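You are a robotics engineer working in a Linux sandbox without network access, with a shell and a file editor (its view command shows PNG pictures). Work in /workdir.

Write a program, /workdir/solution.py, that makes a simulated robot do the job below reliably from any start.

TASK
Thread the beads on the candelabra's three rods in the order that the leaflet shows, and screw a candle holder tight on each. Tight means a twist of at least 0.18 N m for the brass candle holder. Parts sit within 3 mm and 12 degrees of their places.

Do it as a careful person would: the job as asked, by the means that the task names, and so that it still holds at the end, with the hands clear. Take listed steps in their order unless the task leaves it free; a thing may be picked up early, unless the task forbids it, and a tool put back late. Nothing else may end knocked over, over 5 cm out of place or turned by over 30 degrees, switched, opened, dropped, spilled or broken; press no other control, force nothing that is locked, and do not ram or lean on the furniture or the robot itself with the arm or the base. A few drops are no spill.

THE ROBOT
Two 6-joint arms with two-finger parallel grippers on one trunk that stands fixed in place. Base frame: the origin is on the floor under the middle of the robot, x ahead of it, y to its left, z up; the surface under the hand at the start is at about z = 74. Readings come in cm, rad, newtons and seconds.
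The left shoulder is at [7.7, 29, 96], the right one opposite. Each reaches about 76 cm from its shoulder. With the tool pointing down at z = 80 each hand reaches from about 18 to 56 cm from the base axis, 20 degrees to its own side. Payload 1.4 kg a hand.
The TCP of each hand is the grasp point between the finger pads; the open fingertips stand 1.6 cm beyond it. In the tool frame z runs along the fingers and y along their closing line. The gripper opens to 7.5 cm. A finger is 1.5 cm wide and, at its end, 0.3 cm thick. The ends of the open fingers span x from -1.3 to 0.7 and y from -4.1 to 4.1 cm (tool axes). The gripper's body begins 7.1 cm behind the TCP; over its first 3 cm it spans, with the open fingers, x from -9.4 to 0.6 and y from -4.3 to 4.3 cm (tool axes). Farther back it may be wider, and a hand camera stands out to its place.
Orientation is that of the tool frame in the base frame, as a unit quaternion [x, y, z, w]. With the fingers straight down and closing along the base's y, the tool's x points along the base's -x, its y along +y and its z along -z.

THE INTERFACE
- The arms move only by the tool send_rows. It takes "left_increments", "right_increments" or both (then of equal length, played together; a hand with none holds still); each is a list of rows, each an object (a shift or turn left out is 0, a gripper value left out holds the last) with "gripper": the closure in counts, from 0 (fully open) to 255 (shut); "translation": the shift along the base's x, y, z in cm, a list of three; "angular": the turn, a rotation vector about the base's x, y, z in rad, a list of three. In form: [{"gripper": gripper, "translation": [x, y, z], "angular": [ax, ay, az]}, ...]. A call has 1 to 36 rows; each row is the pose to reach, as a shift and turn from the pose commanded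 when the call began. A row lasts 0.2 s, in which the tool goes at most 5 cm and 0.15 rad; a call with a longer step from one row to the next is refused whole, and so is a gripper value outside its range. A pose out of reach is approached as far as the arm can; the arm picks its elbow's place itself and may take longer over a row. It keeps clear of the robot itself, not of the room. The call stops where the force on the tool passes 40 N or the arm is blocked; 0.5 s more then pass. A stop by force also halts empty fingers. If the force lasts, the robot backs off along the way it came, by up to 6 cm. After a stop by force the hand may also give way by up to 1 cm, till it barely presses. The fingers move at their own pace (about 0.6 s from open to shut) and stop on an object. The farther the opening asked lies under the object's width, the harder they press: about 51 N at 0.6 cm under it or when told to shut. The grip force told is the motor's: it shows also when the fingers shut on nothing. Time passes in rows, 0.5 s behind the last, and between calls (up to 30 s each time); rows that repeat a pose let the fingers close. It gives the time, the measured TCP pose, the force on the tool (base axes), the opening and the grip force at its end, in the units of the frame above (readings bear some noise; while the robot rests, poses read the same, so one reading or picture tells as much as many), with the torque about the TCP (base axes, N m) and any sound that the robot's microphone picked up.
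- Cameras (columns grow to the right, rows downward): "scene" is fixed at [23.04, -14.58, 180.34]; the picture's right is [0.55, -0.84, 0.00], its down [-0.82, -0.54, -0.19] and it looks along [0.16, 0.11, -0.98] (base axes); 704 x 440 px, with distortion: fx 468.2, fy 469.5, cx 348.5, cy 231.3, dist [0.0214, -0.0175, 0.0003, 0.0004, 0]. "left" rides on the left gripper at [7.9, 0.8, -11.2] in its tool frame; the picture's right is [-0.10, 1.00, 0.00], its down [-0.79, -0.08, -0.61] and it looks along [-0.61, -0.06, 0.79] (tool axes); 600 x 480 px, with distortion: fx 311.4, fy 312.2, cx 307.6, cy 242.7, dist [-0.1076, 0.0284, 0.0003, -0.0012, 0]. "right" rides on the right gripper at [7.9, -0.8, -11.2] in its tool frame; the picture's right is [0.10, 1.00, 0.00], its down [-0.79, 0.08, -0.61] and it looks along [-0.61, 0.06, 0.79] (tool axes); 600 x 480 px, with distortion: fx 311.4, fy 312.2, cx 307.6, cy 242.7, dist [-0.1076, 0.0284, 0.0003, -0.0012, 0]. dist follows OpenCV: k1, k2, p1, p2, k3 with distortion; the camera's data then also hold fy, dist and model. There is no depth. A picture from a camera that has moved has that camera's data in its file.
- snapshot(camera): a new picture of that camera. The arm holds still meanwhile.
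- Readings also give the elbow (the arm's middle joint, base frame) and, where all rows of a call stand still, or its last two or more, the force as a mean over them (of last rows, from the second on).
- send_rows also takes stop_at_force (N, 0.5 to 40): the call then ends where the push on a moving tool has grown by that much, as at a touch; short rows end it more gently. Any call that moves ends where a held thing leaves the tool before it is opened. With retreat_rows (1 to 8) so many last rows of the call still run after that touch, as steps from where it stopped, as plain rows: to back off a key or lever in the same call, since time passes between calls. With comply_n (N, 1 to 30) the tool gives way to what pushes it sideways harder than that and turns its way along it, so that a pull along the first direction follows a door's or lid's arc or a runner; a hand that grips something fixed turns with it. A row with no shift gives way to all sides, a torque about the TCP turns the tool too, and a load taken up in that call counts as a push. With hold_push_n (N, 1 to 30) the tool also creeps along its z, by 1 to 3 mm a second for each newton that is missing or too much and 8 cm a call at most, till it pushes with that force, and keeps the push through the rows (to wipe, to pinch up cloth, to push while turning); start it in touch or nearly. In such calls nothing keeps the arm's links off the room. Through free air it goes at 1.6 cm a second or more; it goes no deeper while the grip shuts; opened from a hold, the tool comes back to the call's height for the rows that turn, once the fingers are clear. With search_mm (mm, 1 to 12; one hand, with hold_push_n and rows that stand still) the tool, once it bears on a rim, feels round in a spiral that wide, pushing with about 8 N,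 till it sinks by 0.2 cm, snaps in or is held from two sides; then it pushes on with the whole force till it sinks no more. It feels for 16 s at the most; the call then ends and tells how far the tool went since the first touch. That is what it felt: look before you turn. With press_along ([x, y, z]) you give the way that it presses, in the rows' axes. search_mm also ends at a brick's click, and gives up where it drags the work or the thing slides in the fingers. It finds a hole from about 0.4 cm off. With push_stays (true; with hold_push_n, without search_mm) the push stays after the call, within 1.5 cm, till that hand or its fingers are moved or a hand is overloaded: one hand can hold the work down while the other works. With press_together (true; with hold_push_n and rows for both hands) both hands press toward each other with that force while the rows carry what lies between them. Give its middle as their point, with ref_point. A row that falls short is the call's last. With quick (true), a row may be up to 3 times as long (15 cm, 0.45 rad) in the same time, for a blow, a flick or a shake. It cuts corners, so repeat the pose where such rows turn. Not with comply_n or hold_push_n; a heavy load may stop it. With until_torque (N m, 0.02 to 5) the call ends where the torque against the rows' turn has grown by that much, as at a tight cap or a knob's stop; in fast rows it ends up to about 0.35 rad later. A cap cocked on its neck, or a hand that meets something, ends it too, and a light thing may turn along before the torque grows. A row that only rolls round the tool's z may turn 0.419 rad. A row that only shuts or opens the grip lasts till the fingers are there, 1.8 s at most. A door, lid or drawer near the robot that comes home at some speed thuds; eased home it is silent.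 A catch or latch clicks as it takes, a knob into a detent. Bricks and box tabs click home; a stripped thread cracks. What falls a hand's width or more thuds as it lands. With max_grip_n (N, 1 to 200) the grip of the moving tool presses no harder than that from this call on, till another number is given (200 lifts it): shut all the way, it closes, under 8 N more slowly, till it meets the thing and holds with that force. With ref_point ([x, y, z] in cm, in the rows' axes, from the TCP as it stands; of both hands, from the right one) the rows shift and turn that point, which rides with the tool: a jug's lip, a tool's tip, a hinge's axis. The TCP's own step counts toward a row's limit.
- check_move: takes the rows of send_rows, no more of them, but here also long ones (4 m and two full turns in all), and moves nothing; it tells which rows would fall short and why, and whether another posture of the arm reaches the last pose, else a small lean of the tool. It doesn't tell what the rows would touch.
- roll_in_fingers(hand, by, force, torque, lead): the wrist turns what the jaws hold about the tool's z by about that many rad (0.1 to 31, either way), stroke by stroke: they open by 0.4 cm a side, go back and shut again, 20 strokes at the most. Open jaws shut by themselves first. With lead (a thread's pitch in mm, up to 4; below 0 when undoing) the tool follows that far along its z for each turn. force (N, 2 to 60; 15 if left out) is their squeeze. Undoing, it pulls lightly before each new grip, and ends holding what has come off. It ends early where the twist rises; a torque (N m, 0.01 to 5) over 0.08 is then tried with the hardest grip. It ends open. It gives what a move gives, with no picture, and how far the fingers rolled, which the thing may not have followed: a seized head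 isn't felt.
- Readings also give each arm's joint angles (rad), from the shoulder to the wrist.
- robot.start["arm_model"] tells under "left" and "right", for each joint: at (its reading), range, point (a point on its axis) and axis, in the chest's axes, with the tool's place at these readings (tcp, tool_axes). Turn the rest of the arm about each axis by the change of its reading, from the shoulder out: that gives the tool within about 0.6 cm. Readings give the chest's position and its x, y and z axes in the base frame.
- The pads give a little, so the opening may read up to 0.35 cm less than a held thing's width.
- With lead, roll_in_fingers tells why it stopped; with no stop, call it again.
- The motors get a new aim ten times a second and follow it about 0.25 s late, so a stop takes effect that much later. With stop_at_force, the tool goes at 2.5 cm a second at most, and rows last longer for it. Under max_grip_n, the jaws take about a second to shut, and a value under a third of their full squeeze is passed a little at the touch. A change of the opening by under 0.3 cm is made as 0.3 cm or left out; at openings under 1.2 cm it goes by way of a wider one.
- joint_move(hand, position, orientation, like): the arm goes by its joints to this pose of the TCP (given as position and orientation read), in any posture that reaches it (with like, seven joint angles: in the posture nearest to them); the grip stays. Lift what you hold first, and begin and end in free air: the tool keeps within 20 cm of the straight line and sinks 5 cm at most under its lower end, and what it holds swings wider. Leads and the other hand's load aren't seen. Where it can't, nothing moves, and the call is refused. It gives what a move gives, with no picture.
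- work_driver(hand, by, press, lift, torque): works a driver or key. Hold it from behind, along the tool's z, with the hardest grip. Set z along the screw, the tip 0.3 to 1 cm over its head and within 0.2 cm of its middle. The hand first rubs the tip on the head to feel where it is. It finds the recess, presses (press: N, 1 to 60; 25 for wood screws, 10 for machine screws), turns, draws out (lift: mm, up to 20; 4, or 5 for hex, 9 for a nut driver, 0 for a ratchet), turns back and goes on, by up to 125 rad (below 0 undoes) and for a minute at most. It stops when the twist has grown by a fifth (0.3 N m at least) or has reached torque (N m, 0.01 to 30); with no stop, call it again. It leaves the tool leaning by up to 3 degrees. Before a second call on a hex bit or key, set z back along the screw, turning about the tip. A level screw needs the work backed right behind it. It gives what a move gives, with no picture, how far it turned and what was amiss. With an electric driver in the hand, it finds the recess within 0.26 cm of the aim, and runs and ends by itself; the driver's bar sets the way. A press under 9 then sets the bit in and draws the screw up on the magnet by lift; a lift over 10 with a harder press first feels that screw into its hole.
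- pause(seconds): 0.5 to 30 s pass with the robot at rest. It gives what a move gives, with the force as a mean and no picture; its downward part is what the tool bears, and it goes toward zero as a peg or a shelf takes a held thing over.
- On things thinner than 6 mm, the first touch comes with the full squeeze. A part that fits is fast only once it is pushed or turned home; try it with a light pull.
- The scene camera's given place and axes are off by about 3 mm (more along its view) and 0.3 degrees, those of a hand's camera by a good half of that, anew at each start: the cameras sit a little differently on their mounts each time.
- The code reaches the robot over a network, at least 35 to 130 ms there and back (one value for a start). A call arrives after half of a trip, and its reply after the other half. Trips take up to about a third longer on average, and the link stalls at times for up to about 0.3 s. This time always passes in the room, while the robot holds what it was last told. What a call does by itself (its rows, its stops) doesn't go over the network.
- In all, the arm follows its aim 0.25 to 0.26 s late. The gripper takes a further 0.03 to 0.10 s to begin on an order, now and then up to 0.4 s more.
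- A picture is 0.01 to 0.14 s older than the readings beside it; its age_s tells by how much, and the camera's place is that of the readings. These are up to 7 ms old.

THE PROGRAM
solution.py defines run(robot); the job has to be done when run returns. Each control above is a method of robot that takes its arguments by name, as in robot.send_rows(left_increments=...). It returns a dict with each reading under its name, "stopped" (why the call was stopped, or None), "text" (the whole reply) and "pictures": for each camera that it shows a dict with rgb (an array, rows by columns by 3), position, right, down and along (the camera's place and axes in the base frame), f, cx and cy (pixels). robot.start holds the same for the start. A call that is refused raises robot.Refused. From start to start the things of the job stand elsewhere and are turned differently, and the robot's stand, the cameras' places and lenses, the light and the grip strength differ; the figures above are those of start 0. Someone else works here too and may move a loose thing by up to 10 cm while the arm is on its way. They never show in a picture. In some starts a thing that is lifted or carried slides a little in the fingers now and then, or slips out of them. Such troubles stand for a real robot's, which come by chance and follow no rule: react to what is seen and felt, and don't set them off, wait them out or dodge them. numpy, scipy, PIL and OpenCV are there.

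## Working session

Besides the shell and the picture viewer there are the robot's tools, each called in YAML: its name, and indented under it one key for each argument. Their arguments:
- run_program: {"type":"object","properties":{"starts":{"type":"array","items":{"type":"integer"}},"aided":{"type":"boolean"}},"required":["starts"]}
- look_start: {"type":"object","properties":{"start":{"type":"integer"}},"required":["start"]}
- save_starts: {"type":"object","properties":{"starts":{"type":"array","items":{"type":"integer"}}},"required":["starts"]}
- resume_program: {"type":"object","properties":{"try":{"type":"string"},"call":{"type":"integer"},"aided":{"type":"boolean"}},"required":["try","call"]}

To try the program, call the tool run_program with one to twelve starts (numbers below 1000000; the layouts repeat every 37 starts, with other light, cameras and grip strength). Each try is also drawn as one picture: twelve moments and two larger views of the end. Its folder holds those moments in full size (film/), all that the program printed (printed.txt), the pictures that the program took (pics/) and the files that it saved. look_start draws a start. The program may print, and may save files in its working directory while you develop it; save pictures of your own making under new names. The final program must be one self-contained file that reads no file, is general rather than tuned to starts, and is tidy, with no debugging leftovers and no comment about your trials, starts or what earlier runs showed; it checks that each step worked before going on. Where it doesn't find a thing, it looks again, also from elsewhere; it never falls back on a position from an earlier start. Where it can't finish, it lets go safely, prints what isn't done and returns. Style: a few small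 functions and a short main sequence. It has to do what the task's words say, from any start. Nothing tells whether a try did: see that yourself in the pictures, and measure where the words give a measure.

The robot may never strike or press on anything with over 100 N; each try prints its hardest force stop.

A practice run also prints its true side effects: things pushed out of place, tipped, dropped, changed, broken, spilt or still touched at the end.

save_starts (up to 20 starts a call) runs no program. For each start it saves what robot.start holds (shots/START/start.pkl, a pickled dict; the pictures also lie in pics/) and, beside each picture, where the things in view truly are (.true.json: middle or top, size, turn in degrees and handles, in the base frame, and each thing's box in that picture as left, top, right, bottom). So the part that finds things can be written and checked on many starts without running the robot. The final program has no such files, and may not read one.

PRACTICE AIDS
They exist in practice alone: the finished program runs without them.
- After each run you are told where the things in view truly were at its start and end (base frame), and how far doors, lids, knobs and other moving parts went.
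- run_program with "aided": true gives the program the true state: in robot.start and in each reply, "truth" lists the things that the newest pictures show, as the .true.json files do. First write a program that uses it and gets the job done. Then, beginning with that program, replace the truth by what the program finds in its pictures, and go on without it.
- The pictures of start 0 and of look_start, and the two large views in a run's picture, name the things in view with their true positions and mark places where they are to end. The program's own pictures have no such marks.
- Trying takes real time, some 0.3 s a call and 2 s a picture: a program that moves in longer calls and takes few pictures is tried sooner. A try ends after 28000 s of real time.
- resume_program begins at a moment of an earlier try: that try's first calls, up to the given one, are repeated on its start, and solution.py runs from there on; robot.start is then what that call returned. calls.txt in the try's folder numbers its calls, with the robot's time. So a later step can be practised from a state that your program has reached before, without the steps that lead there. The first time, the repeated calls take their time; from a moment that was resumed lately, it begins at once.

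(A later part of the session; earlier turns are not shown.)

```bash
cd /workdir && cmp solution.py dev/sol.py && head -3 solution.py && ls runs | sed 's/.*start//' | sort -n | uniq | awk '$1>140' | tr '\n' ' '
```

```text
"""Thread the beads on the candelabra's rods and screw the candle holders tight.

Lengths are in cm, angles in rad, and places in the robot's base frame.
144 147 166 197 198 199 200 201 202 203 204 205 206 207 208 240 277 
```

run_program:
  starts: [185,186,187,188,189,190,191,192,193,194,196,314]

```text
start 185: the program ran to its end; ended at 1418 s after 1149 calls; force stops 0; side effects: none; picture: runs/037_start185/film.png
truly, at the start (base frame, cm): candelabra base middle [47.6, -1.6, 83.5], turned -80.0 degrees; gold spacer bead middle [47.3, 20.6, 75.6], turned 93.0 degrees; large teal bead middle [46.8, -21.4, 76.6], turned -117.0 degrees; pink faceted bead middle [55.6, -32.9, 76.0], turned -118.0 degrees; large cream pearl middle [46.6, 35.3, 75.1], turned -170.0 degrees; purple barrel bead middle [54.7, -18.6, 76.4], turned -24.0 degrees; gold spacer bead middle [31.0, 18.8, 75.6], turned 26.0 degrees; purple barrel bead middle [54.9, -22.8, 76.4], turned 43.0 degrees; large cream pearl middle [37.7, 30.8, 76.2], turned -159.0 degrees; large teal bead middle [41.4, -32.1, 76.6], turned 43.0 degrees; large cream pearl middle [44.8, 15.2, 76.2], turned -174.0 degrees; pink faceted bead middle [28.6, -24.3, 74.9], turned -23.0 degrees; gold spacer bead middle [64.5, -24.2, 74.5], turned 23.0 degrees; gold spacer bead middle [40.2, -23.8, 75.6], turned -162.0 degrees; large teal bead middle [38.8, 5.2, 76.6], turned -68.0 degrees; pink faceted bead middle [31.6, 27.5, 76.0], turned -73.0 degrees
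truly, at the end (base frame, cm): candelabra base middle [47.3, -1.4, 83.5], turned -81.0 degrees; gold spacer bead middle [45.9, 6.3, 77.8], turned 87.0 degrees; large teal bead middle [48.5, -9.1, 79.9], turned -100.0 degrees; pink faceted bead middle [46.0, 6.3, 82.3], turned -98.0 degrees; large cream pearl middle [47.2, -1.4, 87.1], turned -142.0 degrees; purple barrel bead middle [48.5, -9.1, 86.6], turned -6.0 degrees; gold spacer bead middle [48.5, -9.2, 77.8], turned -26.0 degrees; purple barrel bead middle [45.9, 6.3, 86.6], turned -8.0 degrees; large cream pearl middle [47.3, -1.5, 82.0], turned -153.0 degrees; large teal bead middle [47.2, -1.5, 84.6], turned 71.0 degrees; large cream pearl middle [46.0, 6.2, 84.2], turned -175.0 degrees; pink faceted bead middle [48.5, -9.2, 82.3], turned 59.0 degrees; gold spacer bead middle [47.3, -1.5, 90.5], turned 50.0 degrees; gold spacer bead middle [47.2, -1.5, 77.8], turned -139.0 degrees; large teal bead middle [46.0, 6.2, 79.9], turned -95.0 degrees; pink faceted bead middle [47.3, -1.4, 89.1], turned -179.0 degrees

start 186: the program ran to its end; ended at 1573 s after 1223 calls; force stops 0; side effects: none; picture: runs/037_start186/film.png
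truly, at the start (base frame, cm): candelabra base middle [40.6, 19.3, 83.5], turned -75.0 degrees; gold spacer bead middle [42.3, 42.4, 75.6], turned 50.0 degrees; large teal bead middle [50.2, 3.0, 76.6], turned 116.0 degrees; pink faceted bead middle [46.6, -2.0, 76.0], turned -163.0 degrees; large cream pearl middle [28.2, 44.5, 76.1], turned -140.0 degrees; purple barrel bead middle [28.9, -5.2, 76.4], turned -90.0 degrees; gold spacer bead middle [22.2, 18.9, 75.6], turned 43.0 degrees; purple barrel bead middle [32.4, -11.0, 76.4], turned -51.0 degrees; large cream pearl middle [28.4, 55.5, 75.2], turned 140.0 degrees; large teal bead middle [33.8, -4.8, 76.6], turned -159.0 degrees; large cream pearl middle [28.7, 39.9, 76.1], turned -108.0 degrees; pink faceted bead middle [50.6, -7.9, 76.0], turned 173.0 degrees; gold spacer bead middle [35.7, -14.6, 75.6], turned 3.0 degrees; gold spacer bead middle [39.2, -11.8, 75.6], turned -5.0 degrees; large teal bead middle [29.5, 34.5, 76.6], turned -50.0 degrees; pink faceted bead middle [34.0, 47.4, 76.0], turned -79.0 degrees
truly, at the end (base frame, cm): candelabra base middle [40.7, 19.4, 83.5], turned -75.0 degrees; gold spacer bead middle [38.7, 26.9, 77.8], turned 35.0 degrees; large teal bead middle [42.6, 11.9, 79.9], turned 93.0 degrees; pink faceted bead middle [42.6, 11.9, 82.3], turned -173.0 degrees; large cream pearl middle [38.7, 27.0, 84.2], turned 173.0 degrees; purple barrel bead middle [40.7, 19.4, 79.7], turned -54.0 degrees; gold spacer bead middle [40.7, 19.4, 90.5], turned 93.0 degrees; purple barrel bead middle [38.8, 27.0, 86.6], turned 1.0 degrees; large cream pearl middle [40.7, 19.4, 87.1], turned 37.0 degrees; large teal bead middle [38.7, 26.9, 79.9], turned -139.0 degrees; large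 cream pearl middle [40.7, 19.4, 82.0], turned 167.0 degrees; pink faceted bead middle [40.7, 19.4, 89.1], turned -170.0 degrees; gold spacer bead middle [42.7, 11.8, 77.8], turned 63.0 degrees; gold spacer bead middle [40.7, 19.4, 77.8], turned 33.0 degrees; large teal bead middle [40.7, 19.4, 84.6], turned -28.0 degrees; pink faceted bead middle [38.7, 26.9, 82.3], turned -121.0 degrees

start 187: the program ran to its end; ended at 1537 s after 1202 calls; force stops 0; side effects: none; picture: runs/037_start187/film.png
truly, at the start (base frame, cm): candelabra base middle [46.0, -3.8, 83.5], turned -85.0 degrees; gold spacer bead middle [52.6, 11.5, 75.6], turned -145.0 degrees; large teal bead middle [54.4, -21.7, 76.6], turned 36.0 degrees; pink faceted bead middle [58.0, -28.9, 76.0], turned 42.0 degrees; large cream pearl middle [29.5, 28.7, 76.1], turned -45.0 degrees; purple barrel bead middle [34.5, -27.7, 76.4], turned 85.0 degrees; gold spacer bead middle [25.6, 1.1, 75.0], turned 34.0 degrees; purple barrel bead middle [49.1, -35.7, 76.4], turned 130.0 degrees; large cream pearl middle [39.9, 33.2, 75.1], turned -55.0 degrees; large teal bead middle [37.1, -34.1, 76.6], turned 124.0 degrees; large cream pearl middle [48.8, 20.1, 76.1], turned -85.0 degrees; pink faceted bead middle [47.2, -24.8, 76.0], turned -82.0 degrees; gold spacer bead middle [28.9, -22.1, 75.6], turned 90.0 degrees; gold spacer bead middle [44.9, -34.0, 75.6], turned 7.0 degrees; large teal bead middle [36.4, 16.9, 76.6], turned -109.0 degrees; pink faceted bead middle [50.9, 34.0, 74.9], turned 3.0 degrees
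truly, at the end (base frame, cm): candelabra base middle [45.8, -3.6, 83.5], turned -85.0 degrees; gold spacer bead middle [45.0, 4.2, 77.8], turned -146.0 degrees; large teal bead middle [46.5, -11.3, 79.9], turned 55.0 degrees; pink faceted bead middle [46.5, -11.4, 82.3], turned 63.0 degrees; large cream pearl middle [45.8, -3.6, 87.1], turned -160.0 degrees; purple barrel bead middle [46.6, -11.3, 86.6], turned 98.0 degrees; gold spacer bead middle [45.8, -3.6, 90.5], turned 30.0 degrees; purple barrel bead middle [45.8, -3.6, 79.7], turned 152.0 degrees; large cream pearl middle [45.8, -3.7, 82.0], turned -37.0 degrees; large teal bead middle [45.8, -3.6, 84.6], turned 163.0 degrees; large cream pearl middle [45.1, 4.1, 84.2], turned -100.0 degrees; pink faceted bead middle [45.0, 4.2, 82.3], turned -68.0 degrees; gold spacer bead middle [46.6, -11.4, 77.8], turned 177.0 degrees; gold spacer bead middle [45.7, -3.6, 77.8], turned 41.0 degrees; large teal bead middle [45.0, 4.2, 79.9], turned -112.0 degrees; pink faceted bead middle [45.8, -3.6, 89.1], turned 15.0 degrees

start 188: the program ran to its end; ended at 1531 s after 1188 calls; force stops 0; side effects: none; picture: runs/037_start188/film.png
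truly, at the start (base frame, cm): candelabra base middle [52.3, -3.6, 83.5], turned -84.0 degrees; gold spacer bead middle [60.8, -2.5, 75.6], turned -37.0 degrees; large teal bead middle [62.7, -21.1, 76.6], turned 34.0 degrees; pink faceted bead middle [65.9, -29.1, 75.3], turned 74.0 degrees; large cream pearl middle [38.4, 19.6, 76.2], turned -66.0 degrees; purple barrel bead middle [47.7, -26.7, 76.4], turned -24.0 degrees; gold spacer bead middle [49.7, 17.9, 75.6], turned 24.0 degrees; purple barrel bead middle [39.2, -26.1, 76.4], turned 109.0 degrees; large cream pearl middle [44.3, 34.1, 75.1], turned 54.0 degrees; large teal bead middle [55.0, -26.1, 76.6], turned 159.0 degrees; large cream pearl middle [55.0, 20.3, 76.1], turned -84.0 degrees; pink faceted bead middle [34.1, -25.5, 75.1], turned 15.0 degrees; gold spacer bead middle [41.0, -30.5, 75.6], turned -25.0 degrees; gold spacer bead middle [40.4, -34.6, 75.6], turned 146.0 degrees; large teal bead middle [43.3, -5.8, 76.6], turned 147.0 degrees; pink faceted bead middle [52.4, 33.4, 74.9], turned -57.0 degrees
truly, at the end (base frame, cm): candelabra base middle [52.0, -3.6, 83.5], turned -85.0 degrees; gold spacer bead middle [51.3, 4.2, 77.8], turned -16.0 degrees; large teal bead middle [52.0, -3.6, 84.6], turned 47.0 degrees; pink faceted bead middle [52.1, -3.6, 89.1], turned 62.0 degrees; large cream pearl middle [52.7, -11.4, 84.2], turned -112.0 degrees; purple barrel bead middle [51.4, 4.1, 86.6], turned -11.0 degrees; gold spacer bead middle [52.0, -3.6, 90.5], turned 0.0 degrees; purple barrel bead middle [52.8, -11.4, 86.6], turned 123.0 degrees; large cream pearl middle [52.0, -3.6, 87.1], turned 84.0 degrees; large teal bead middle [52.7, -11.4, 79.9], turned 176.0 degrees; large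 cream pearl middle [51.3, 4.2, 84.2], turned -109.0 degrees; pink faceted bead middle [52.8, -11.4, 82.3], turned 15.0 degrees; gold spacer bead middle [52.8, -11.4, 77.8], turned 44.0 degrees; gold spacer bead middle [52.0, -3.7, 77.8], turned 130.0 degrees; large teal bead middle [51.3, 4.1, 79.9], turned 156.0 degrees; pink faceted bead middle [51.4, 4.1, 82.3], turned -18.0 degrees

start 189: the program ran to its end; ended at 1308 s after 1020 calls; force stops 0; side effects: none; picture: runs/037_start189/film.png
truly, at the start (base frame, cm): candelabra base middle [46.5, 12.2, 83.5], turned -80.0 degrees; gold spacer bead middle [54.4, 16.8, 75.6], turned 61.0 degrees; large teal bead middle [61.0, -14.2, 76.6], turned 83.0 degrees; pink faceted bead middle [46.0, -11.8, 76.0], turned -110.0 degrees; large cream pearl middle [29.2, 35.3, 76.1], turned 29.0 degrees; purple barrel bead middle [33.6, -16.0, 76.4], turned -167.0 degrees; gold spacer bead middle [28.7, 10.9, 75.6], turned -109.0 degrees; purple barrel bead middle [58.3, -5.9, 76.4], turned 1.0 degrees; large cream pearl middle [36.0, 49.3, 75.1], turned 175.0 degrees; large teal bead middle [43.7, -18.8, 76.6], turned -80.0 degrees; large cream pearl middle [47.4, 36.2, 76.1], turned -80.0 degrees; pink faceted bead middle [54.3, -17.4, 76.0], turned 115.0 degrees; gold spacer bead middle [47.7, -18.5, 75.6], turned 20.0 degrees; gold spacer bead middle [39.3, -14.1, 75.6], turned 73.0 degrees; large teal bead middle [42.1, 28.7, 76.6], turned -80.0 degrees; pink faceted bead middle [44.7, 44.7, 76.0], turned 57.0 degrees
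truly, at the end (base frame, cm): candelabra base middle [46.3, 12.6, 83.5], turned -81.0 degrees; gold spacer bead middle [45.1, 20.3, 77.8], turned 52.0 degrees; large teal bead middle [46.4, 12.6, 84.6], turned 113.0 degrees; pink faceted bead middle [46.4, 12.6, 89.1], turned -94.0 degrees; large cream pearl middle [46.4, 12.6, 87.1], turned -87.0 degrees; purple barrel bead middle [46.4, 12.7, 79.7], turned -131.0 degrees; gold spacer bead middle [46.4, 12.6, 90.5], turned -100.0 degrees; purple barrel bead middle [47.6, 5.0, 86.6], turned 16.0 degrees; large cream pearl middle [46.3, 12.6, 82.0], turned 55.0 degrees; large teal bead middle [47.7, 4.9, 79.9], turned -73.0 degrees; large cream pearl middle [45.1, 20.3, 84.2], turned -97.0 degrees; pink faceted bead middle [47.6, 4.9, 82.3], turned 136.0 degrees; gold spacer bead middle [47.6, 4.9, 77.8], turned 49.0 degrees; gold spacer bead middle [46.3, 12.7, 77.8], turned 103.0 degrees; large teal bead middle [45.1, 20.3, 79.9], turned -89.0 degrees; pink faceted bead middle [45.0, 20.3, 82.3], turned 23.0 degrees

start 190: the program ran to its end; ended at 1477 s after 1116 calls; force stops 0; side effects: none; picture: runs/037_start190/film.png
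truly, at the start (base frame, cm): candelabra base middle [46.1, -0.5, 83.5], turned -93.0 degrees; gold spacer bead middle [53.0, -6.1, 75.6], turned 51.0 degrees; large teal bead middle [52.1, -21.3, 76.6], turned -92.0 degrees; pink faceted bead middle [28.4, -27.6, 76.0], turned 40.0 degrees; large cream pearl middle [45.5, 35.8, 75.1], turned 52.0 degrees; purple barrel bead middle [33.6, -28.0, 76.4], turned -158.0 degrees; gold spacer bead middle [29.1, 22.4, 75.6], turned -21.0 degrees; purple barrel bead middle [35.6, -17.5, 76.4], turned 40.0 degrees; large cream pearl middle [29.9, 27.8, 76.2], turned 5.0 degrees; large teal bead middle [44.0, -20.1, 76.6], turned 47.0 degrees; large cream pearl middle [52.3, 22.7, 76.1], turned -93.0 degrees; pink faceted bead middle [29.9, -18.7, 76.0], turned 37.0 degrees; gold spacer bead middle [56.9, -26.9, 74.5], turned 95.0 degrees; gold spacer bead middle [56.3, -31.9, 74.5], turned -39.0 degrees; large teal bead middle [40.6, 16.3, 76.6], turned 21.0 degrees; pink faceted bead middle [54.2, 33.1, 76.0], turned 10.0 degrees
truly, at the end (base frame, cm): candelabra base middle [45.9, -0.4, 83.5], turned -94.0 degrees; gold spacer bead middle [46.5, 7.3, 77.8], turned 88.0 degrees; large teal bead middle [45.4, -8.3, 79.9], turned -94.0 degrees; pink faceted bead middle [46.0, -0.4, 89.1], turned 150.0 degrees; large cream pearl middle [46.0, -0.4, 87.1], turned -65.0 degrees; purple barrel bead middle [45.5, -8.2, 86.6], turned -146.0 degrees; gold spacer bead middle [46.0, -0.4, 90.5], turned 38.0 degrees; purple barrel bead middle [46.5, 7.3, 86.6], turned 94.0 degrees; large cream pearl middle [45.4, -8.2, 84.2], turned 118.0 degrees; large teal bead middle [46.0, -0.4, 84.6], turned 70.0 degrees; large cream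 pearl middle [46.5, 7.4, 84.2], turned -119.0 degrees; pink faceted bead middle [45.5, -8.2, 82.3], turned 12.0 degrees; gold spacer bead middle [45.9, -0.4, 77.8], turned 133.0 degrees; gold spacer bead middle [45.5, -8.2, 77.8], turned -17.0 degrees; large teal bead middle [46.5, 7.3, 79.9], turned 71.0 degrees; pink faceted bead middle [46.5, 7.3, 82.3], turned -15.0 degrees

start 191: the program ran to its end; ended at 1670 s after 1297 calls; force stops 0; side effects: none; picture: runs/037_start191/film.png
truly, at the start (base frame, cm): candelabra base middle [52.0, -4.7, 83.5], turned -99.0 degrees; gold spacer bead middle [62.0, 1.5, 75.6], turned 126.0 degrees; large teal bead middle [48.4, -25.4, 76.6], turned -113.0 degrees; pink faceted bead middle [36.5, -25.3, 76.0], turned -78.0 degrees; large cream pearl middle [49.7, 33.5, 75.2], turned -173.0 degrees; gold spacer bead middle [34.7, 13.7, 75.0], turned 129.0 degrees; purple barrel bead middle [31.4, -33.8, 76.4], turned -59.0 degrees; large cream pearl middle [64.3, 22.2, 76.1], turned 52.0 degrees; large teal bead middle [54.9, -24.1, 76.6], turned -127.0 degrees; large cream pearl middle [55.5, 17.8, 76.2], turned 62.0 degrees; pink faceted bead middle [31.9, -21.1, 76.0], turned -43.0 degrees; gold spacer bead middle [30.0, -29.3, 75.6], turned 108.0 degrees; large teal bead middle [53.1, 12.3, 76.6], turned -99.0 degrees; pink faceted bead middle [44.7, 30.5, 76.0], turned -170.0 degrees; large cream pearl middle [62.5, -30.6, 75.1], turned -63.0 degrees; purple barrel bead middle [48.9, 17.9, 76.4], turned 118.0 degrees
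truly, at the end (base frame, cm): candelabra base middle [51.8, -4.6, 83.5], turned -99.0 degrees; gold spacer bead middle [50.6, -12.3, 77.8], turned 149.0 degrees; large teal bead middle [51.8, -4.6, 84.6], turned -91.0 degrees; pink faceted bead middle [50.6, -12.4, 82.3], turned -67.0 degrees; large cream pearl middle [51.8, -4.6, 87.1], turned -165.0 degrees; purple barrel bead middle [51.8, -4.7, 79.7], turned 171.0 degrees; gold spacer bead middle [51.8, -4.6, 90.5], turned 177.0 degrees; purple barrel bead middle [50.5, -12.3, 86.6], turned 48.0 degrees; large cream pearl middle [50.6, -12.3, 84.2], turned -25.0 degrees; large teal bead middle [50.6, -12.3, 79.9], turned -119.0 degrees; large cream pearl middle [53.0, 3.1, 84.2], turned 59.0 degrees; pink faceted bead middle [51.8, -4.6, 89.1], turned -4.0 degrees; gold spacer bead middle [52.9, 3.1, 77.8], turned -128.0 degrees; gold spacer bead middle [51.7, -4.6, 77.8], turned -147.0 degrees; large teal bead middle [53.0, 3.0, 79.9], turned -105.0 degrees; pink faceted bead middle [53.0, 3.1, 82.3], turned 163.0 degrees

start 192: the program ran to its end; ended at 1477 s after 1102 calls; force stops 0; side effects: none; picture: runs/037_start192/film.png
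truly, at the start (base frame, cm): candelabra base middle [37.1, 5.1, 83.5], turned -79.0 degrees; gold spacer bead middle [38.2, 21.1, 75.6], turned 173.0 degrees; large teal bead middle [22.6, -17.6, 76.6], turned -125.0 degrees; pink faceted bead middle [51.5, -20.4, 76.0], turned 54.0 degrees; large cream pearl middle [26.1, 42.9, 75.1], turned 136.0 degrees; purple barrel bead middle [46.5, -25.6, 76.4], turned 129.0 degrees; gold spacer bead middle [17.2, 15.9, 75.6], turned 162.0 degrees; purple barrel bead middle [45.2, -10.7, 76.4], turned -79.0 degrees; large cream pearl middle [21.3, 40.1, 75.1], turned -161.0 degrees; large teal bead middle [40.1, -18.9, 76.6], turned -28.0 degrees; large cream pearl middle [27.7, 26.9, 76.2], turned -163.0 degrees; pink faceted bead middle [28.2, -15.2, 76.0], turned 104.0 degrees; gold spacer bead middle [27.7, -21.9, 75.6], turned -142.0 degrees; gold spacer bead middle [29.0, -26.7, 75.6], turned 72.0 degrees; large teal bead middle [22.8, 9.3, 76.6], turned 55.0 degrees; pink faceted bead middle [36.9, 39.4, 76.0], turned 80.0 degrees
truly, at the end (base frame, cm): candelabra base middle [37.0, 5.2, 83.5], turned -80.0 degrees; gold spacer bead middle [35.7, 12.9, 77.8], turned -179.0 degrees; large teal bead middle [38.4, -2.5, 79.9], turned -35.0 degrees; pink faceted bead middle [38.4, -2.4, 82.3], turned 70.0 degrees; large cream pearl middle [35.6, 12.8, 84.2], turned 54.0 degrees; purple barrel bead middle [38.4, -2.4, 86.6], turned 159.0 degrees; gold spacer bead middle [37.0, 5.2, 90.5], turned -133.0 degrees; purple barrel bead middle [37.0, 5.2, 79.7], turned -55.0 degrees; large cream pearl middle [37.0, 5.2, 87.1], turned -17.0 degrees; large teal bead middle [35.6, 12.9, 79.9], turned 18.0 degrees; large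 cream pearl middle [38.4, -2.5, 84.2], turned 54.0 degrees; pink faceted bead middle [37.0, 5.2, 89.1], turned 130.0 degrees; gold spacer bead middle [38.4, -2.5, 77.8], turned -157.0 degrees; gold spacer bead middle [37.0, 5.2, 77.8], turned 41.0 degrees; large teal bead middle [37.0, 5.2, 84.6], turned 27.0 degrees; pink faceted bead middle [35.6, 12.8, 82.3], turned 56.0 degrees

start 193: the program ran to its end; ended at 1452 s after 1133 calls; force stops 0; side effects: none; picture: runs/037_start193/film.png
truly, at the start (base frame, cm): candelabra base middle [41.7, 1.2, 83.5], turned 9.0 degrees; gold spacer bead middle [45.5, 27.1, 75.6], turned -81.0 degrees; large teal bead middle [28.6, -14.9, 76.6], turned -4.0 degrees; pink faceted bead middle [45.1, -9.3, 76.0], turned 9.0 degrees; large cream pearl middle [35.8, 48.2, 75.1], turned -99.0 degrees; purple barrel bead middle [52.7, -16.4, 76.4], turned 106.0 degrees; gold spacer bead middle [23.6, 26.8, 75.6], turned 15.0 degrees; purple barrel bead middle [33.1, -12.0, 76.4], turned 17.0 degrees; large cream pearl middle [48.2, 36.7, 76.2], turned -121.0 degrees; large teal bead middle [50.5, -10.1, 76.6], turned -29.0 degrees; large cream pearl middle [25.8, 5.8, 76.2], turned -135.0 degrees; pink faceted bead middle [60.7, -12.5, 74.9], turned 20.0 degrees; gold spacer bead middle [34.4, -19.9, 75.6], turned 1.0 degrees; gold spacer bead middle [56.2, -20.5, 75.6], turned -163.0 degrees; large teal bead middle [36.5, 29.7, 76.6], turned 90.0 degrees; pink faceted bead middle [44.8, 43.7, 76.0], turned 17.0 degrees
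truly, at the end (base frame, cm): candelabra base middle [41.8, 1.7, 83.5], turned 8.0 degrees; gold spacer bead middle [49.4, 2.8, 77.8], turned -90.0 degrees; large teal bead middle [41.8, 1.7, 84.6], turned 83.0 degrees; pink faceted bead middle [34.1, 0.6, 82.3], turned 47.0 degrees; large cream pearl middle [41.8, 1.6, 87.1], turned 170.0 degrees; purple barrel bead middle [41.8, 1.7, 79.7], turned 127.0 degrees; gold spacer bead middle [41.8, 1.7, 90.5], turned -110.0 degrees; purple barrel bead middle [49.5, 2.8, 86.6], turned 53.0 degrees; large cream pearl middle [41.7, 1.7, 82.0], turned -163.0 degrees; large teal bead middle [49.5, 2.9, 79.9], turned -26.0 degrees; large cream pearl middle [49.4, 2.8, 84.2], turned -23.0 degrees; pink faceted bead middle [41.8, 1.7, 89.1], turned 46.0 degrees; gold spacer bead middle [34.0, 0.5, 77.8], turned 54.0 degrees; gold spacer bead middle [41.7, 1.7, 77.8], turned -112.0 degrees; large teal bead middle [34.1, 0.6, 79.9], turned 27.0 degrees; pink faceted bead middle [49.5, 2.8, 82.3], turned -22.0 degrees

start 194: the program ran to its end; ended at 1334 s after 1068 calls; force stops 0; side effects: none; picture: runs/037_start194/film.png
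truly, at the start (base frame, cm): candelabra base middle [52.8, -16.8, 83.5], turned -98.0 degrees; gold spacer bead middle [60.2, 1.4, 75.6], turned 44.0 degrees; large teal bead middle [48.9, -33.4, 76.6], turned -98.0 degrees; pink faceted bead middle [35.6, -40.6, 76.0], turned 99.0 degrees; large cream pearl middle [53.6, 20.6, 75.1], turned -57.0 degrees; purple barrel bead middle [43.2, -40.6, 76.4], turned -67.0 degrees; gold spacer bead middle [56.8, 6.0, 75.6], turned 156.0 degrees; purple barrel bead middle [37.8, -32.8, 76.4], turned -68.0 degrees; large cream pearl middle [37.9, 12.0, 76.1], turned -81.0 degrees; large teal bead middle [30.5, -40.7, 76.6], turned -172.0 degrees; large cream pearl middle [61.1, 5.8, 76.1], turned -98.0 degrees; pink faceted bead middle [57.3, -46.7, 76.0], turned -176.0 degrees; gold spacer bead middle [43.8, -47.6, 75.6], turned -48.0 degrees; gold spacer bead middle [32.6, -45.6, 75.6], turned 178.0 degrees; large teal bead middle [53.8, 0.3, 76.6], turned -98.0 degrees; pink faceted bead middle [56.9, 11.5, 76.0], turned -34.0 degrees
truly, at the end (base frame, cm): candelabra base middle [52.6, -16.7, 83.5], turned -99.0 degrees; gold spacer bead middle [52.6, -16.7, 90.5], turned 26.0 degrees; large teal bead middle [53.8, -9.1, 79.9], turned -86.0 degrees; pink faceted bead middle [51.5, -24.4, 82.3], turned 120.0 degrees; large cream pearl middle [52.6, -16.7, 87.1], turned -70.0 degrees; purple barrel bead middle [52.6, -16.8, 79.7], turned -22.0 degrees; gold spacer bead middle [51.4, -24.5, 77.8], turned 126.0 degrees; purple barrel bead middle [51.4, -24.5, 86.6], turned -52.0 degrees; large cream pearl middle [52.6, -16.8, 82.0], turned -132.0 degrees; large teal bead middle [52.6, -16.8, 84.6], turned -68.0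 degrees; large cream pearl middle [51.5, -24.4, 84.2], turned -115.0 degrees; pink faceted bead middle [53.9, -9.0, 82.3], turned -153.0 degrees; gold spacer bead middle [53.9, -9.1, 77.8], turned -12.0 degrees; gold spacer bead middle [52.7, -16.7, 77.8], turned -129.0 degrees; large teal bead middle [51.4, -24.4, 79.9], turned -139.0 degrees; pink faceted bead middle [52.7, -16.7, 89.1], turned -58.0 degrees

start 196: the program ran to its end; ended at 1514 s after 1162 calls; force stops 0; side effects: none; picture: runs/037_start196/film.png
truly, at the start (base frame, cm): candelabra base middle [46.1, -6.8, 83.5], turned -85.0 degrees; gold spacer bead middle [54.6, -12.7, 75.6], turned -85.0 degrees; large teal bead middle [39.2, -34.6, 76.6], turned 113.0 degrees; pink faceted bead middle [28.6, -34.0, 75.3], turned 23.0 degrees; large cream pearl middle [33.4, 29.2, 75.2], turned -7.0 degrees; purple barrel bead middle [37.2, -25.1, 76.4], turned -101.0 degrees; gold spacer bead middle [34.8, 15.4, 75.6], turned 63.0 degrees; purple barrel bead middle [33.3, -36.1, 76.4], turned -8.0 degrees; large cream pearl middle [38.9, 30.4, 75.1], turned -4.0 degrees; large teal bead middle [45.8, -38.2, 76.6], turned -3.0 degrees; large cream pearl middle [28.9, 13.7, 76.2], turned -17.0 degrees; pink faceted bead middle [30.6, -27.7, 76.0], turned 161.0 degrees; gold spacer bead middle [54.2, -32.0, 75.6], turned 71.0 degrees; gold spacer bead middle [54.7, -27.1, 75.6], turned 4.0 degrees; large teal bead middle [32.1, 5.8, 76.6], turned 9.0 degrees; pink faceted bead middle [48.8, 31.8, 74.9], turned 119.0 degrees
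truly, at the end (base frame, cm): candelabra base middle [45.9, -6.9, 83.5], turned -85.0 degrees; gold spacer bead middle [45.3, 0.8, 77.8], turned -57.0 degrees; large teal bead middle [46.0, -6.9, 84.6], turned 151.0 degrees; pink faceted bead middle [46.0, -6.9, 89.1], turned 127.0 degrees; large cream pearl middle [46.0, -6.9, 87.1], turned -3.0 degrees; purple barrel bead middle [46.0, -6.9, 79.7], turned -81.0 degrees; gold spacer bead middle [46.0, -6.9, 90.5], turned 32.0 degrees; purple barrel bead middle [46.6, -14.7, 86.6], turned 28.0 degrees; large cream pearl middle [46.6, -14.7, 84.2], turned 23.0 degrees; large teal bead middle [45.4, 0.9, 79.9], turned 33.0 degrees; large cream pearl middle [45.3, 0.8, 84.2], turned -62.0 degrees; pink faceted bead middle [46.5, -14.6, 82.3], turned 158.0 degrees; gold spacer bead middle [46.0, -6.9, 77.8], turned 103.0 degrees; gold spacer bead middle [46.5, -14.6, 77.8], turned 18.0 degrees; large teal bead middle [46.6, -14.6, 79.9], turned -57.0 degrees; pink faceted bead middle [45.4, 0.9, 82.3], turned 126.0 degrees

start 314: the program ran to its end; ended at 1678 s after 1322 calls; force stops 0; side effects: none; picture: runs/037_start314/film.png
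truly, at the start (base frame, cm): candelabra base middle [61.1, -6.3, 83.5], turned -101.0 degrees; gold spacer bead middle [69.8, 3.4, 75.6], turned 20.0 degrees; large teal bead middle [51.9, -29.7, 76.6], turned 57.0 degrees; pink faceted bead middle [42.1, -20.5, 76.0], turned -33.0 degrees; large cream pearl middle [54.3, 32.0, 75.1], turned 115.0 degrees; purple barrel bead middle [47.0, -31.2, 76.4], turned 168.0 degrees; gold spacer bead middle [44.5, 5.8, 75.6], turned -79.0 degrees; purple barrel bead middle [60.1, -35.3, 76.4], turned 127.0 degrees; large cream pearl middle [52.7, 21.7, 76.1], turned -160.0 degrees; large cream pearl middle [65.5, 11.1, 76.1], turned -125.0 degrees; pink faceted bead middle [68.1, -34.5, 74.9], turned -12.0 degrees; gold spacer bead middle [52.6, -37.2, 75.6], turned 84.0 degrees; gold spacer bead middle [47.9, -22.0, 75.6], turned 48.0 degrees; large teal bead middle [57.6, 17.2, 76.6], turned -146.0 degrees; pink faceted bead middle [62.5, 31.0, 74.9], turned -37.0 degrees; large cream pearl middle [39.2, -26.7, 76.1], turned 65.0 degrees
truly, at the end (base frame, cm): candelabra base middle [60.9, -6.2, 83.5], turned -99.0 degrees; gold spacer bead middle [62.1, 1.4, 77.8], turned 29.0 degrees; large teal bead middle [59.6, -13.9, 79.9], turned 69.0 degrees; pink faceted bead middle [62.1, 1.4, 82.3], turned -14.0 degrees; large cream pearl middle [60.8, -6.2, 87.1], turned 159.0 degrees; purple barrel bead middle [59.6, -13.9, 86.6], turned -173.0 degrees; gold spacer bead middle [60.8, -6.2, 77.8], turned -100.0 degrees; purple barrel bead middle [60.8, -6.2, 79.7], turned 168.0 degrees; large cream pearl middle [62.1, 1.4, 84.2], turned -165.0 degrees; large teal bead middle [60.8, -6.2, 84.6], turned 43.0 degrees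; large cream pearl middle [59.6, -13.9, 84.2], turned -167.0 degrees; pink faceted bead middle [59.6, -13.9, 82.3], turned 18.0 degrees; gold spacer bead middle [59.6, -13.9, 77.8], turned 108.0 degrees; gold spacer bead middle [60.8, -6.2, 90.5], turned 59.0 degrees; large teal bead middle [62.1, 1.5, 79.9], turned -152.0 degrees; pink faceted bead middle [60.8, -6.2, 89.1], turned 0.0 degrees
```

```bash
cd /workdir && cmp solution.py runs/037_start314/solution.py && echo "same as tested" && wc -c runs/037_*/printed.txt | tail -13 && cd dev && cat ends.py && python3 ends.py 037
```

```text
same as tested
0 runs/037_start185/printed.txt
0 runs/037_start186/printed.txt
0 runs/037_start187/printed.txt
0 runs/037_start188/printed.txt
0 runs/037_start189/printed.txt
0 runs/037_start190/printed.txt
0 runs/037_start191/printed.txt
0 runs/037_start192/printed.txt
0 runs/037_start193/printed.txt
0 runs/037_start194/printed.txt
0 runs/037_start196/printed.txt
0 runs/037_start314/printed.txt
0 total
import glob,cv2,sys,numpy as np
ims=[];close=[]
for d in sorted(glob.glob('/workdir/runs/%s_*'%sys.argv[1])):
    im=cv2.imread(sorted(glob.glob(d+'/film/*'))[-1]); im=cv2.resize(im,(528,330),interpolation=cv2.INTER_AREA)
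    cv2.putText(im,d.split('_')[-1],(5,20),0,.7,(0,255,255),2); ims.append(im)
while len(ims)%3: ims.append(0*ims[0])
cv2.imwrite('/workdir/pics/ends_%s.png'%sys.argv[1],np.vstack([np.hstack(ims[i:i+3]) for i in range(0,len(ims),3)]))
```

View /workdir/pics/ends_037.png

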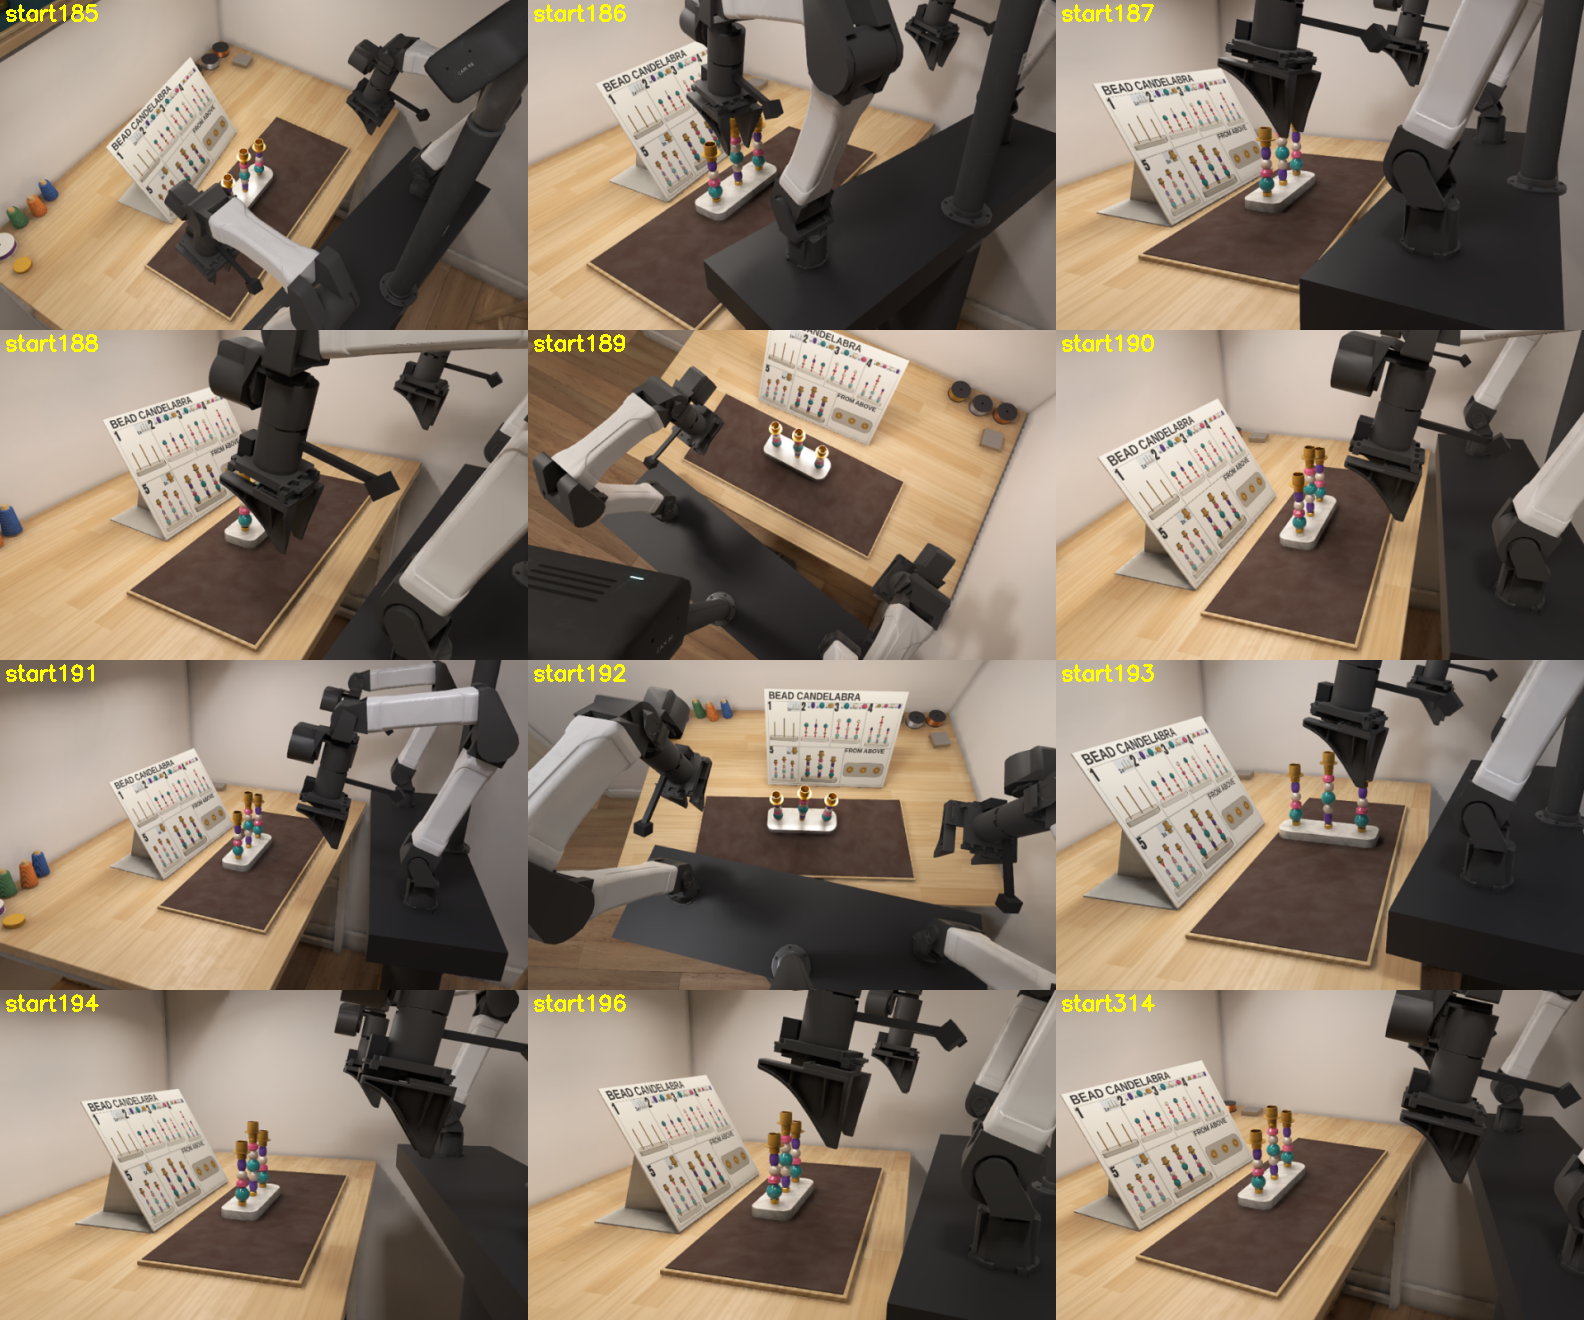

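```bash
cd /workdir && cmp solution.py dev/sol_036.py && echo same && wc -l solution.py && ls && ls runs | tail -30 && for s in 186 187 188 193; do d=$(ls -d runs/037_start$s* 2>/dev/null); echo "== $d"; ls $d; ls $d/pics | tail -12; done
```

```text
same
1620 solution.py
dev
pics
runs
shots
solution.py
start0
035_start18
035_start203
035_start240
035_start277
035_start55
035_start92
036_start100
036_start101
036_start102
036_start103
036_start104
036_start106
036_start107
036_start109
036_start18
036_start240
036_start98
036_start99
037_start185
037_start186
037_start187
037_start188
037_start189
037_start190
037_start191
037_start192
037_start193
037_start194
037_start196
037_start314
== runs/037_start186
calls.txt
film
film.png
pics
printed.txt
solution.py
902_left.json
902_left.png
909_left.json
909_left.png
916_left.json
916_left.png
918_left.json
918_left.png
920_left.json
920_left.png
922_left.json
922_left.png
== runs/037_start187
calls.txt
film
film.png
pics
printed.txt
solution.py
883_left.json
883_left.png
889_left.json
889_left.png
896_left.json
896_left.png
898_left.json
898_left.png
900_left.json
900_left.png
902_left.json
902_left.png
== runs/037_start188
calls.txt
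film
film.png
pics
printed.txt
solution.py
976_right.json
976_right.png
982_right.json
982_right.png
990_right.json
990_right.png
992_right.json
992_right.png
994_right.json
994_right.png
998_right.json
998_right.png
== runs/037_start193
calls.txt
film
film.png
pics
printed.txt
solution.py
902_left.json
902_left.png
906_left.json
906_left.png
987_right.json
987_right.png
989_right.json
989_right.png
992_right.json
992_right.png
999_right.json
999_right.png
```

```bash
cd /workdir && for s in 186 187 188 193; do d=runs/037_start$s; echo "== $d"; ls $d/film; tail -14 $d/calls.txt | cut -c1-170; ls $d/pics | grep png | tail -30 | tr '\n' ' '; echo; done
```

```text
== runs/037_start186
00_0s.png
01_55s.png
02_107s.png
03_156s.png
04_244s.png
05_373s.png
06_572s.png
07_746s.png
08_920s.png
09_1079s.png
10_1329s.png
11_1573s.png
1210 1550.9 s send_rows
1211 1552.1 s send_rows
1212 1553.3 s send_rows
1213 1554.3 s send_rows
1214 1560.1 s send_rows
1215 1561.5 s send_rows
1216 1562.5 s send_rows
1217 1563.3 s send_rows
1218 1564.6 s send_rows
1219 1565.6 s send_rows
1220 1568.6 s send_rows
1221 1569.4 s send_rows
1222 1570.7 s send_rows
1223 1572.7 s send_rows
817_left.png 819_left.png 824_left.png 826_left.png 834_left.png 838_left.png 840_left.png 842_left.png 844_left.png 849_left.png 851_left.png 853_left.png 855_left.png 863_left.png 868_left.png 870_left.png 872_left.png 877_left.png 880_left.png 882_left.png 884_left.png 886_left.png 897_left.png 898_left.png 902_left.png 909_left.png 916_left.png 918_left.png 920_left.png 922_left.png 
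== runs/037_start187
00_0s.png
01_51s.png
02_101s.png
03_157s.png
04_249s.png
05_346s.png
06_535s.png
07_696s.png
08_866s.png
09_1068s.png
10_1250s.png
11_1537s.png
1189 1518.5 s send_rows
1190 1519.7 s send_rows
1191 1520.6 s send_rows
1192 1524.8 s send_rows
1193 1525.8 s send_rows
1194 1526.8 s send_rows
1195 1527.6 s send_rows
1196 1528.8 s send_rows
1197 1529.7 s send_rows
1198 1530.8 s send_rows
1199 1531.8 s send_rows
1200 1532.9 s send_rows
1201 1533.7 s send_rows
1202 1536.7 s send_rows
802_left.png 805_left.png 807_left.png 815_left.png 817_left.png 819_left.png 821_left.png 824_right.png 826_right.png 829_right.png 833_right.png 835_right.png 837_right.png 842_right.png 845_right.png 853_right.png 858_right.png 861_left.png 863_left.png 867_left.png 871_left.png 873_left.png 875_left.png 878_left.png 883_left.png 889_left.png 896_left.png 898_left.png 900_left.png 902_left.png 
== runs/037_start188
00_0s.png
01_52s.png
02_87s.png
03_149s.png
04_236s.png
05_365s.png
06_501s.png
07_689s.png
08_852s.png
09_1054s.png
10_1241s.png
11_1531s.png
1175 1510.4 s send_rows
1176 1511.4 s send_rows
1177 1516.2 s send_rows
1178 1517.2 s send_rows
1179 1518.3 s send_rows
1180 1519.1 s send_rows
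1181 1519.8 s send_rows
1182 1521.0 s send_rows
1183 1522.0 s send_rows
1184 1524.3 s send_rows
1185 1525.7 s send_rows
1186 1526.9 s send_rows
1187 1527.8 s send_rows
1188 1530.8 s send_rows
798_left.png 800_left.png 802_left.png 806_left.png 813_left.png 818_left.png 820_left.png 822_left.png 824_left.png 828_left.png 830_left.png 832_left.png 837_left.png 844_left.png 851_left.png 853_left.png 855_left.png 859_left.png 960_right.png 962_right.png 964_right.png 969_right.png 971_right.png 973_right.png 976_right.png 982_right.png 990_right.png 992_right.png 994_right.png 998_right.png 
== runs/037_start193
00_0s.png
01_48s.png
02_98s.png
03_138s.png
04_215s.png
05_334s.png
06_509s.png
07_659s.png
08_818s.png
09_959s.png
10_1185s.png
11_1452s.png
1120 1428.6 s send_rows
1121 1429.4 s send_rows
1122 1430.5 s send_rows
1123 1431.5 s send_rows
1124 1439.3 s send_rows
1125 1440.5 s send_rows
1126 1441.8 s send_rows
1127 1443.0 s send_rows
1128 1444.0 s send_rows
1129 1445.0 s send_rows
1130 1446.8 s send_rows
1131 1448.2 s send_rows
1132 1449.0 s send_rows
1133 1451.9 s send_rows
734_left.png 736_left.png 740_left.png 742_left.png 743_left.png 746_left.png 757_left.png 758_left.png 762_left.png 766_left.png 773_left.png 775_left.png 777_left.png 780_left.png 871_left.png 873_left.png 875_left.png 878_left.png 880_left.png 882_left.png 885_left.png 891_left.png 898_left.png 900_left.png 902_left.png 906_left.png 987_right.png 989_right.png 992_right.png 999_right.png 
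```

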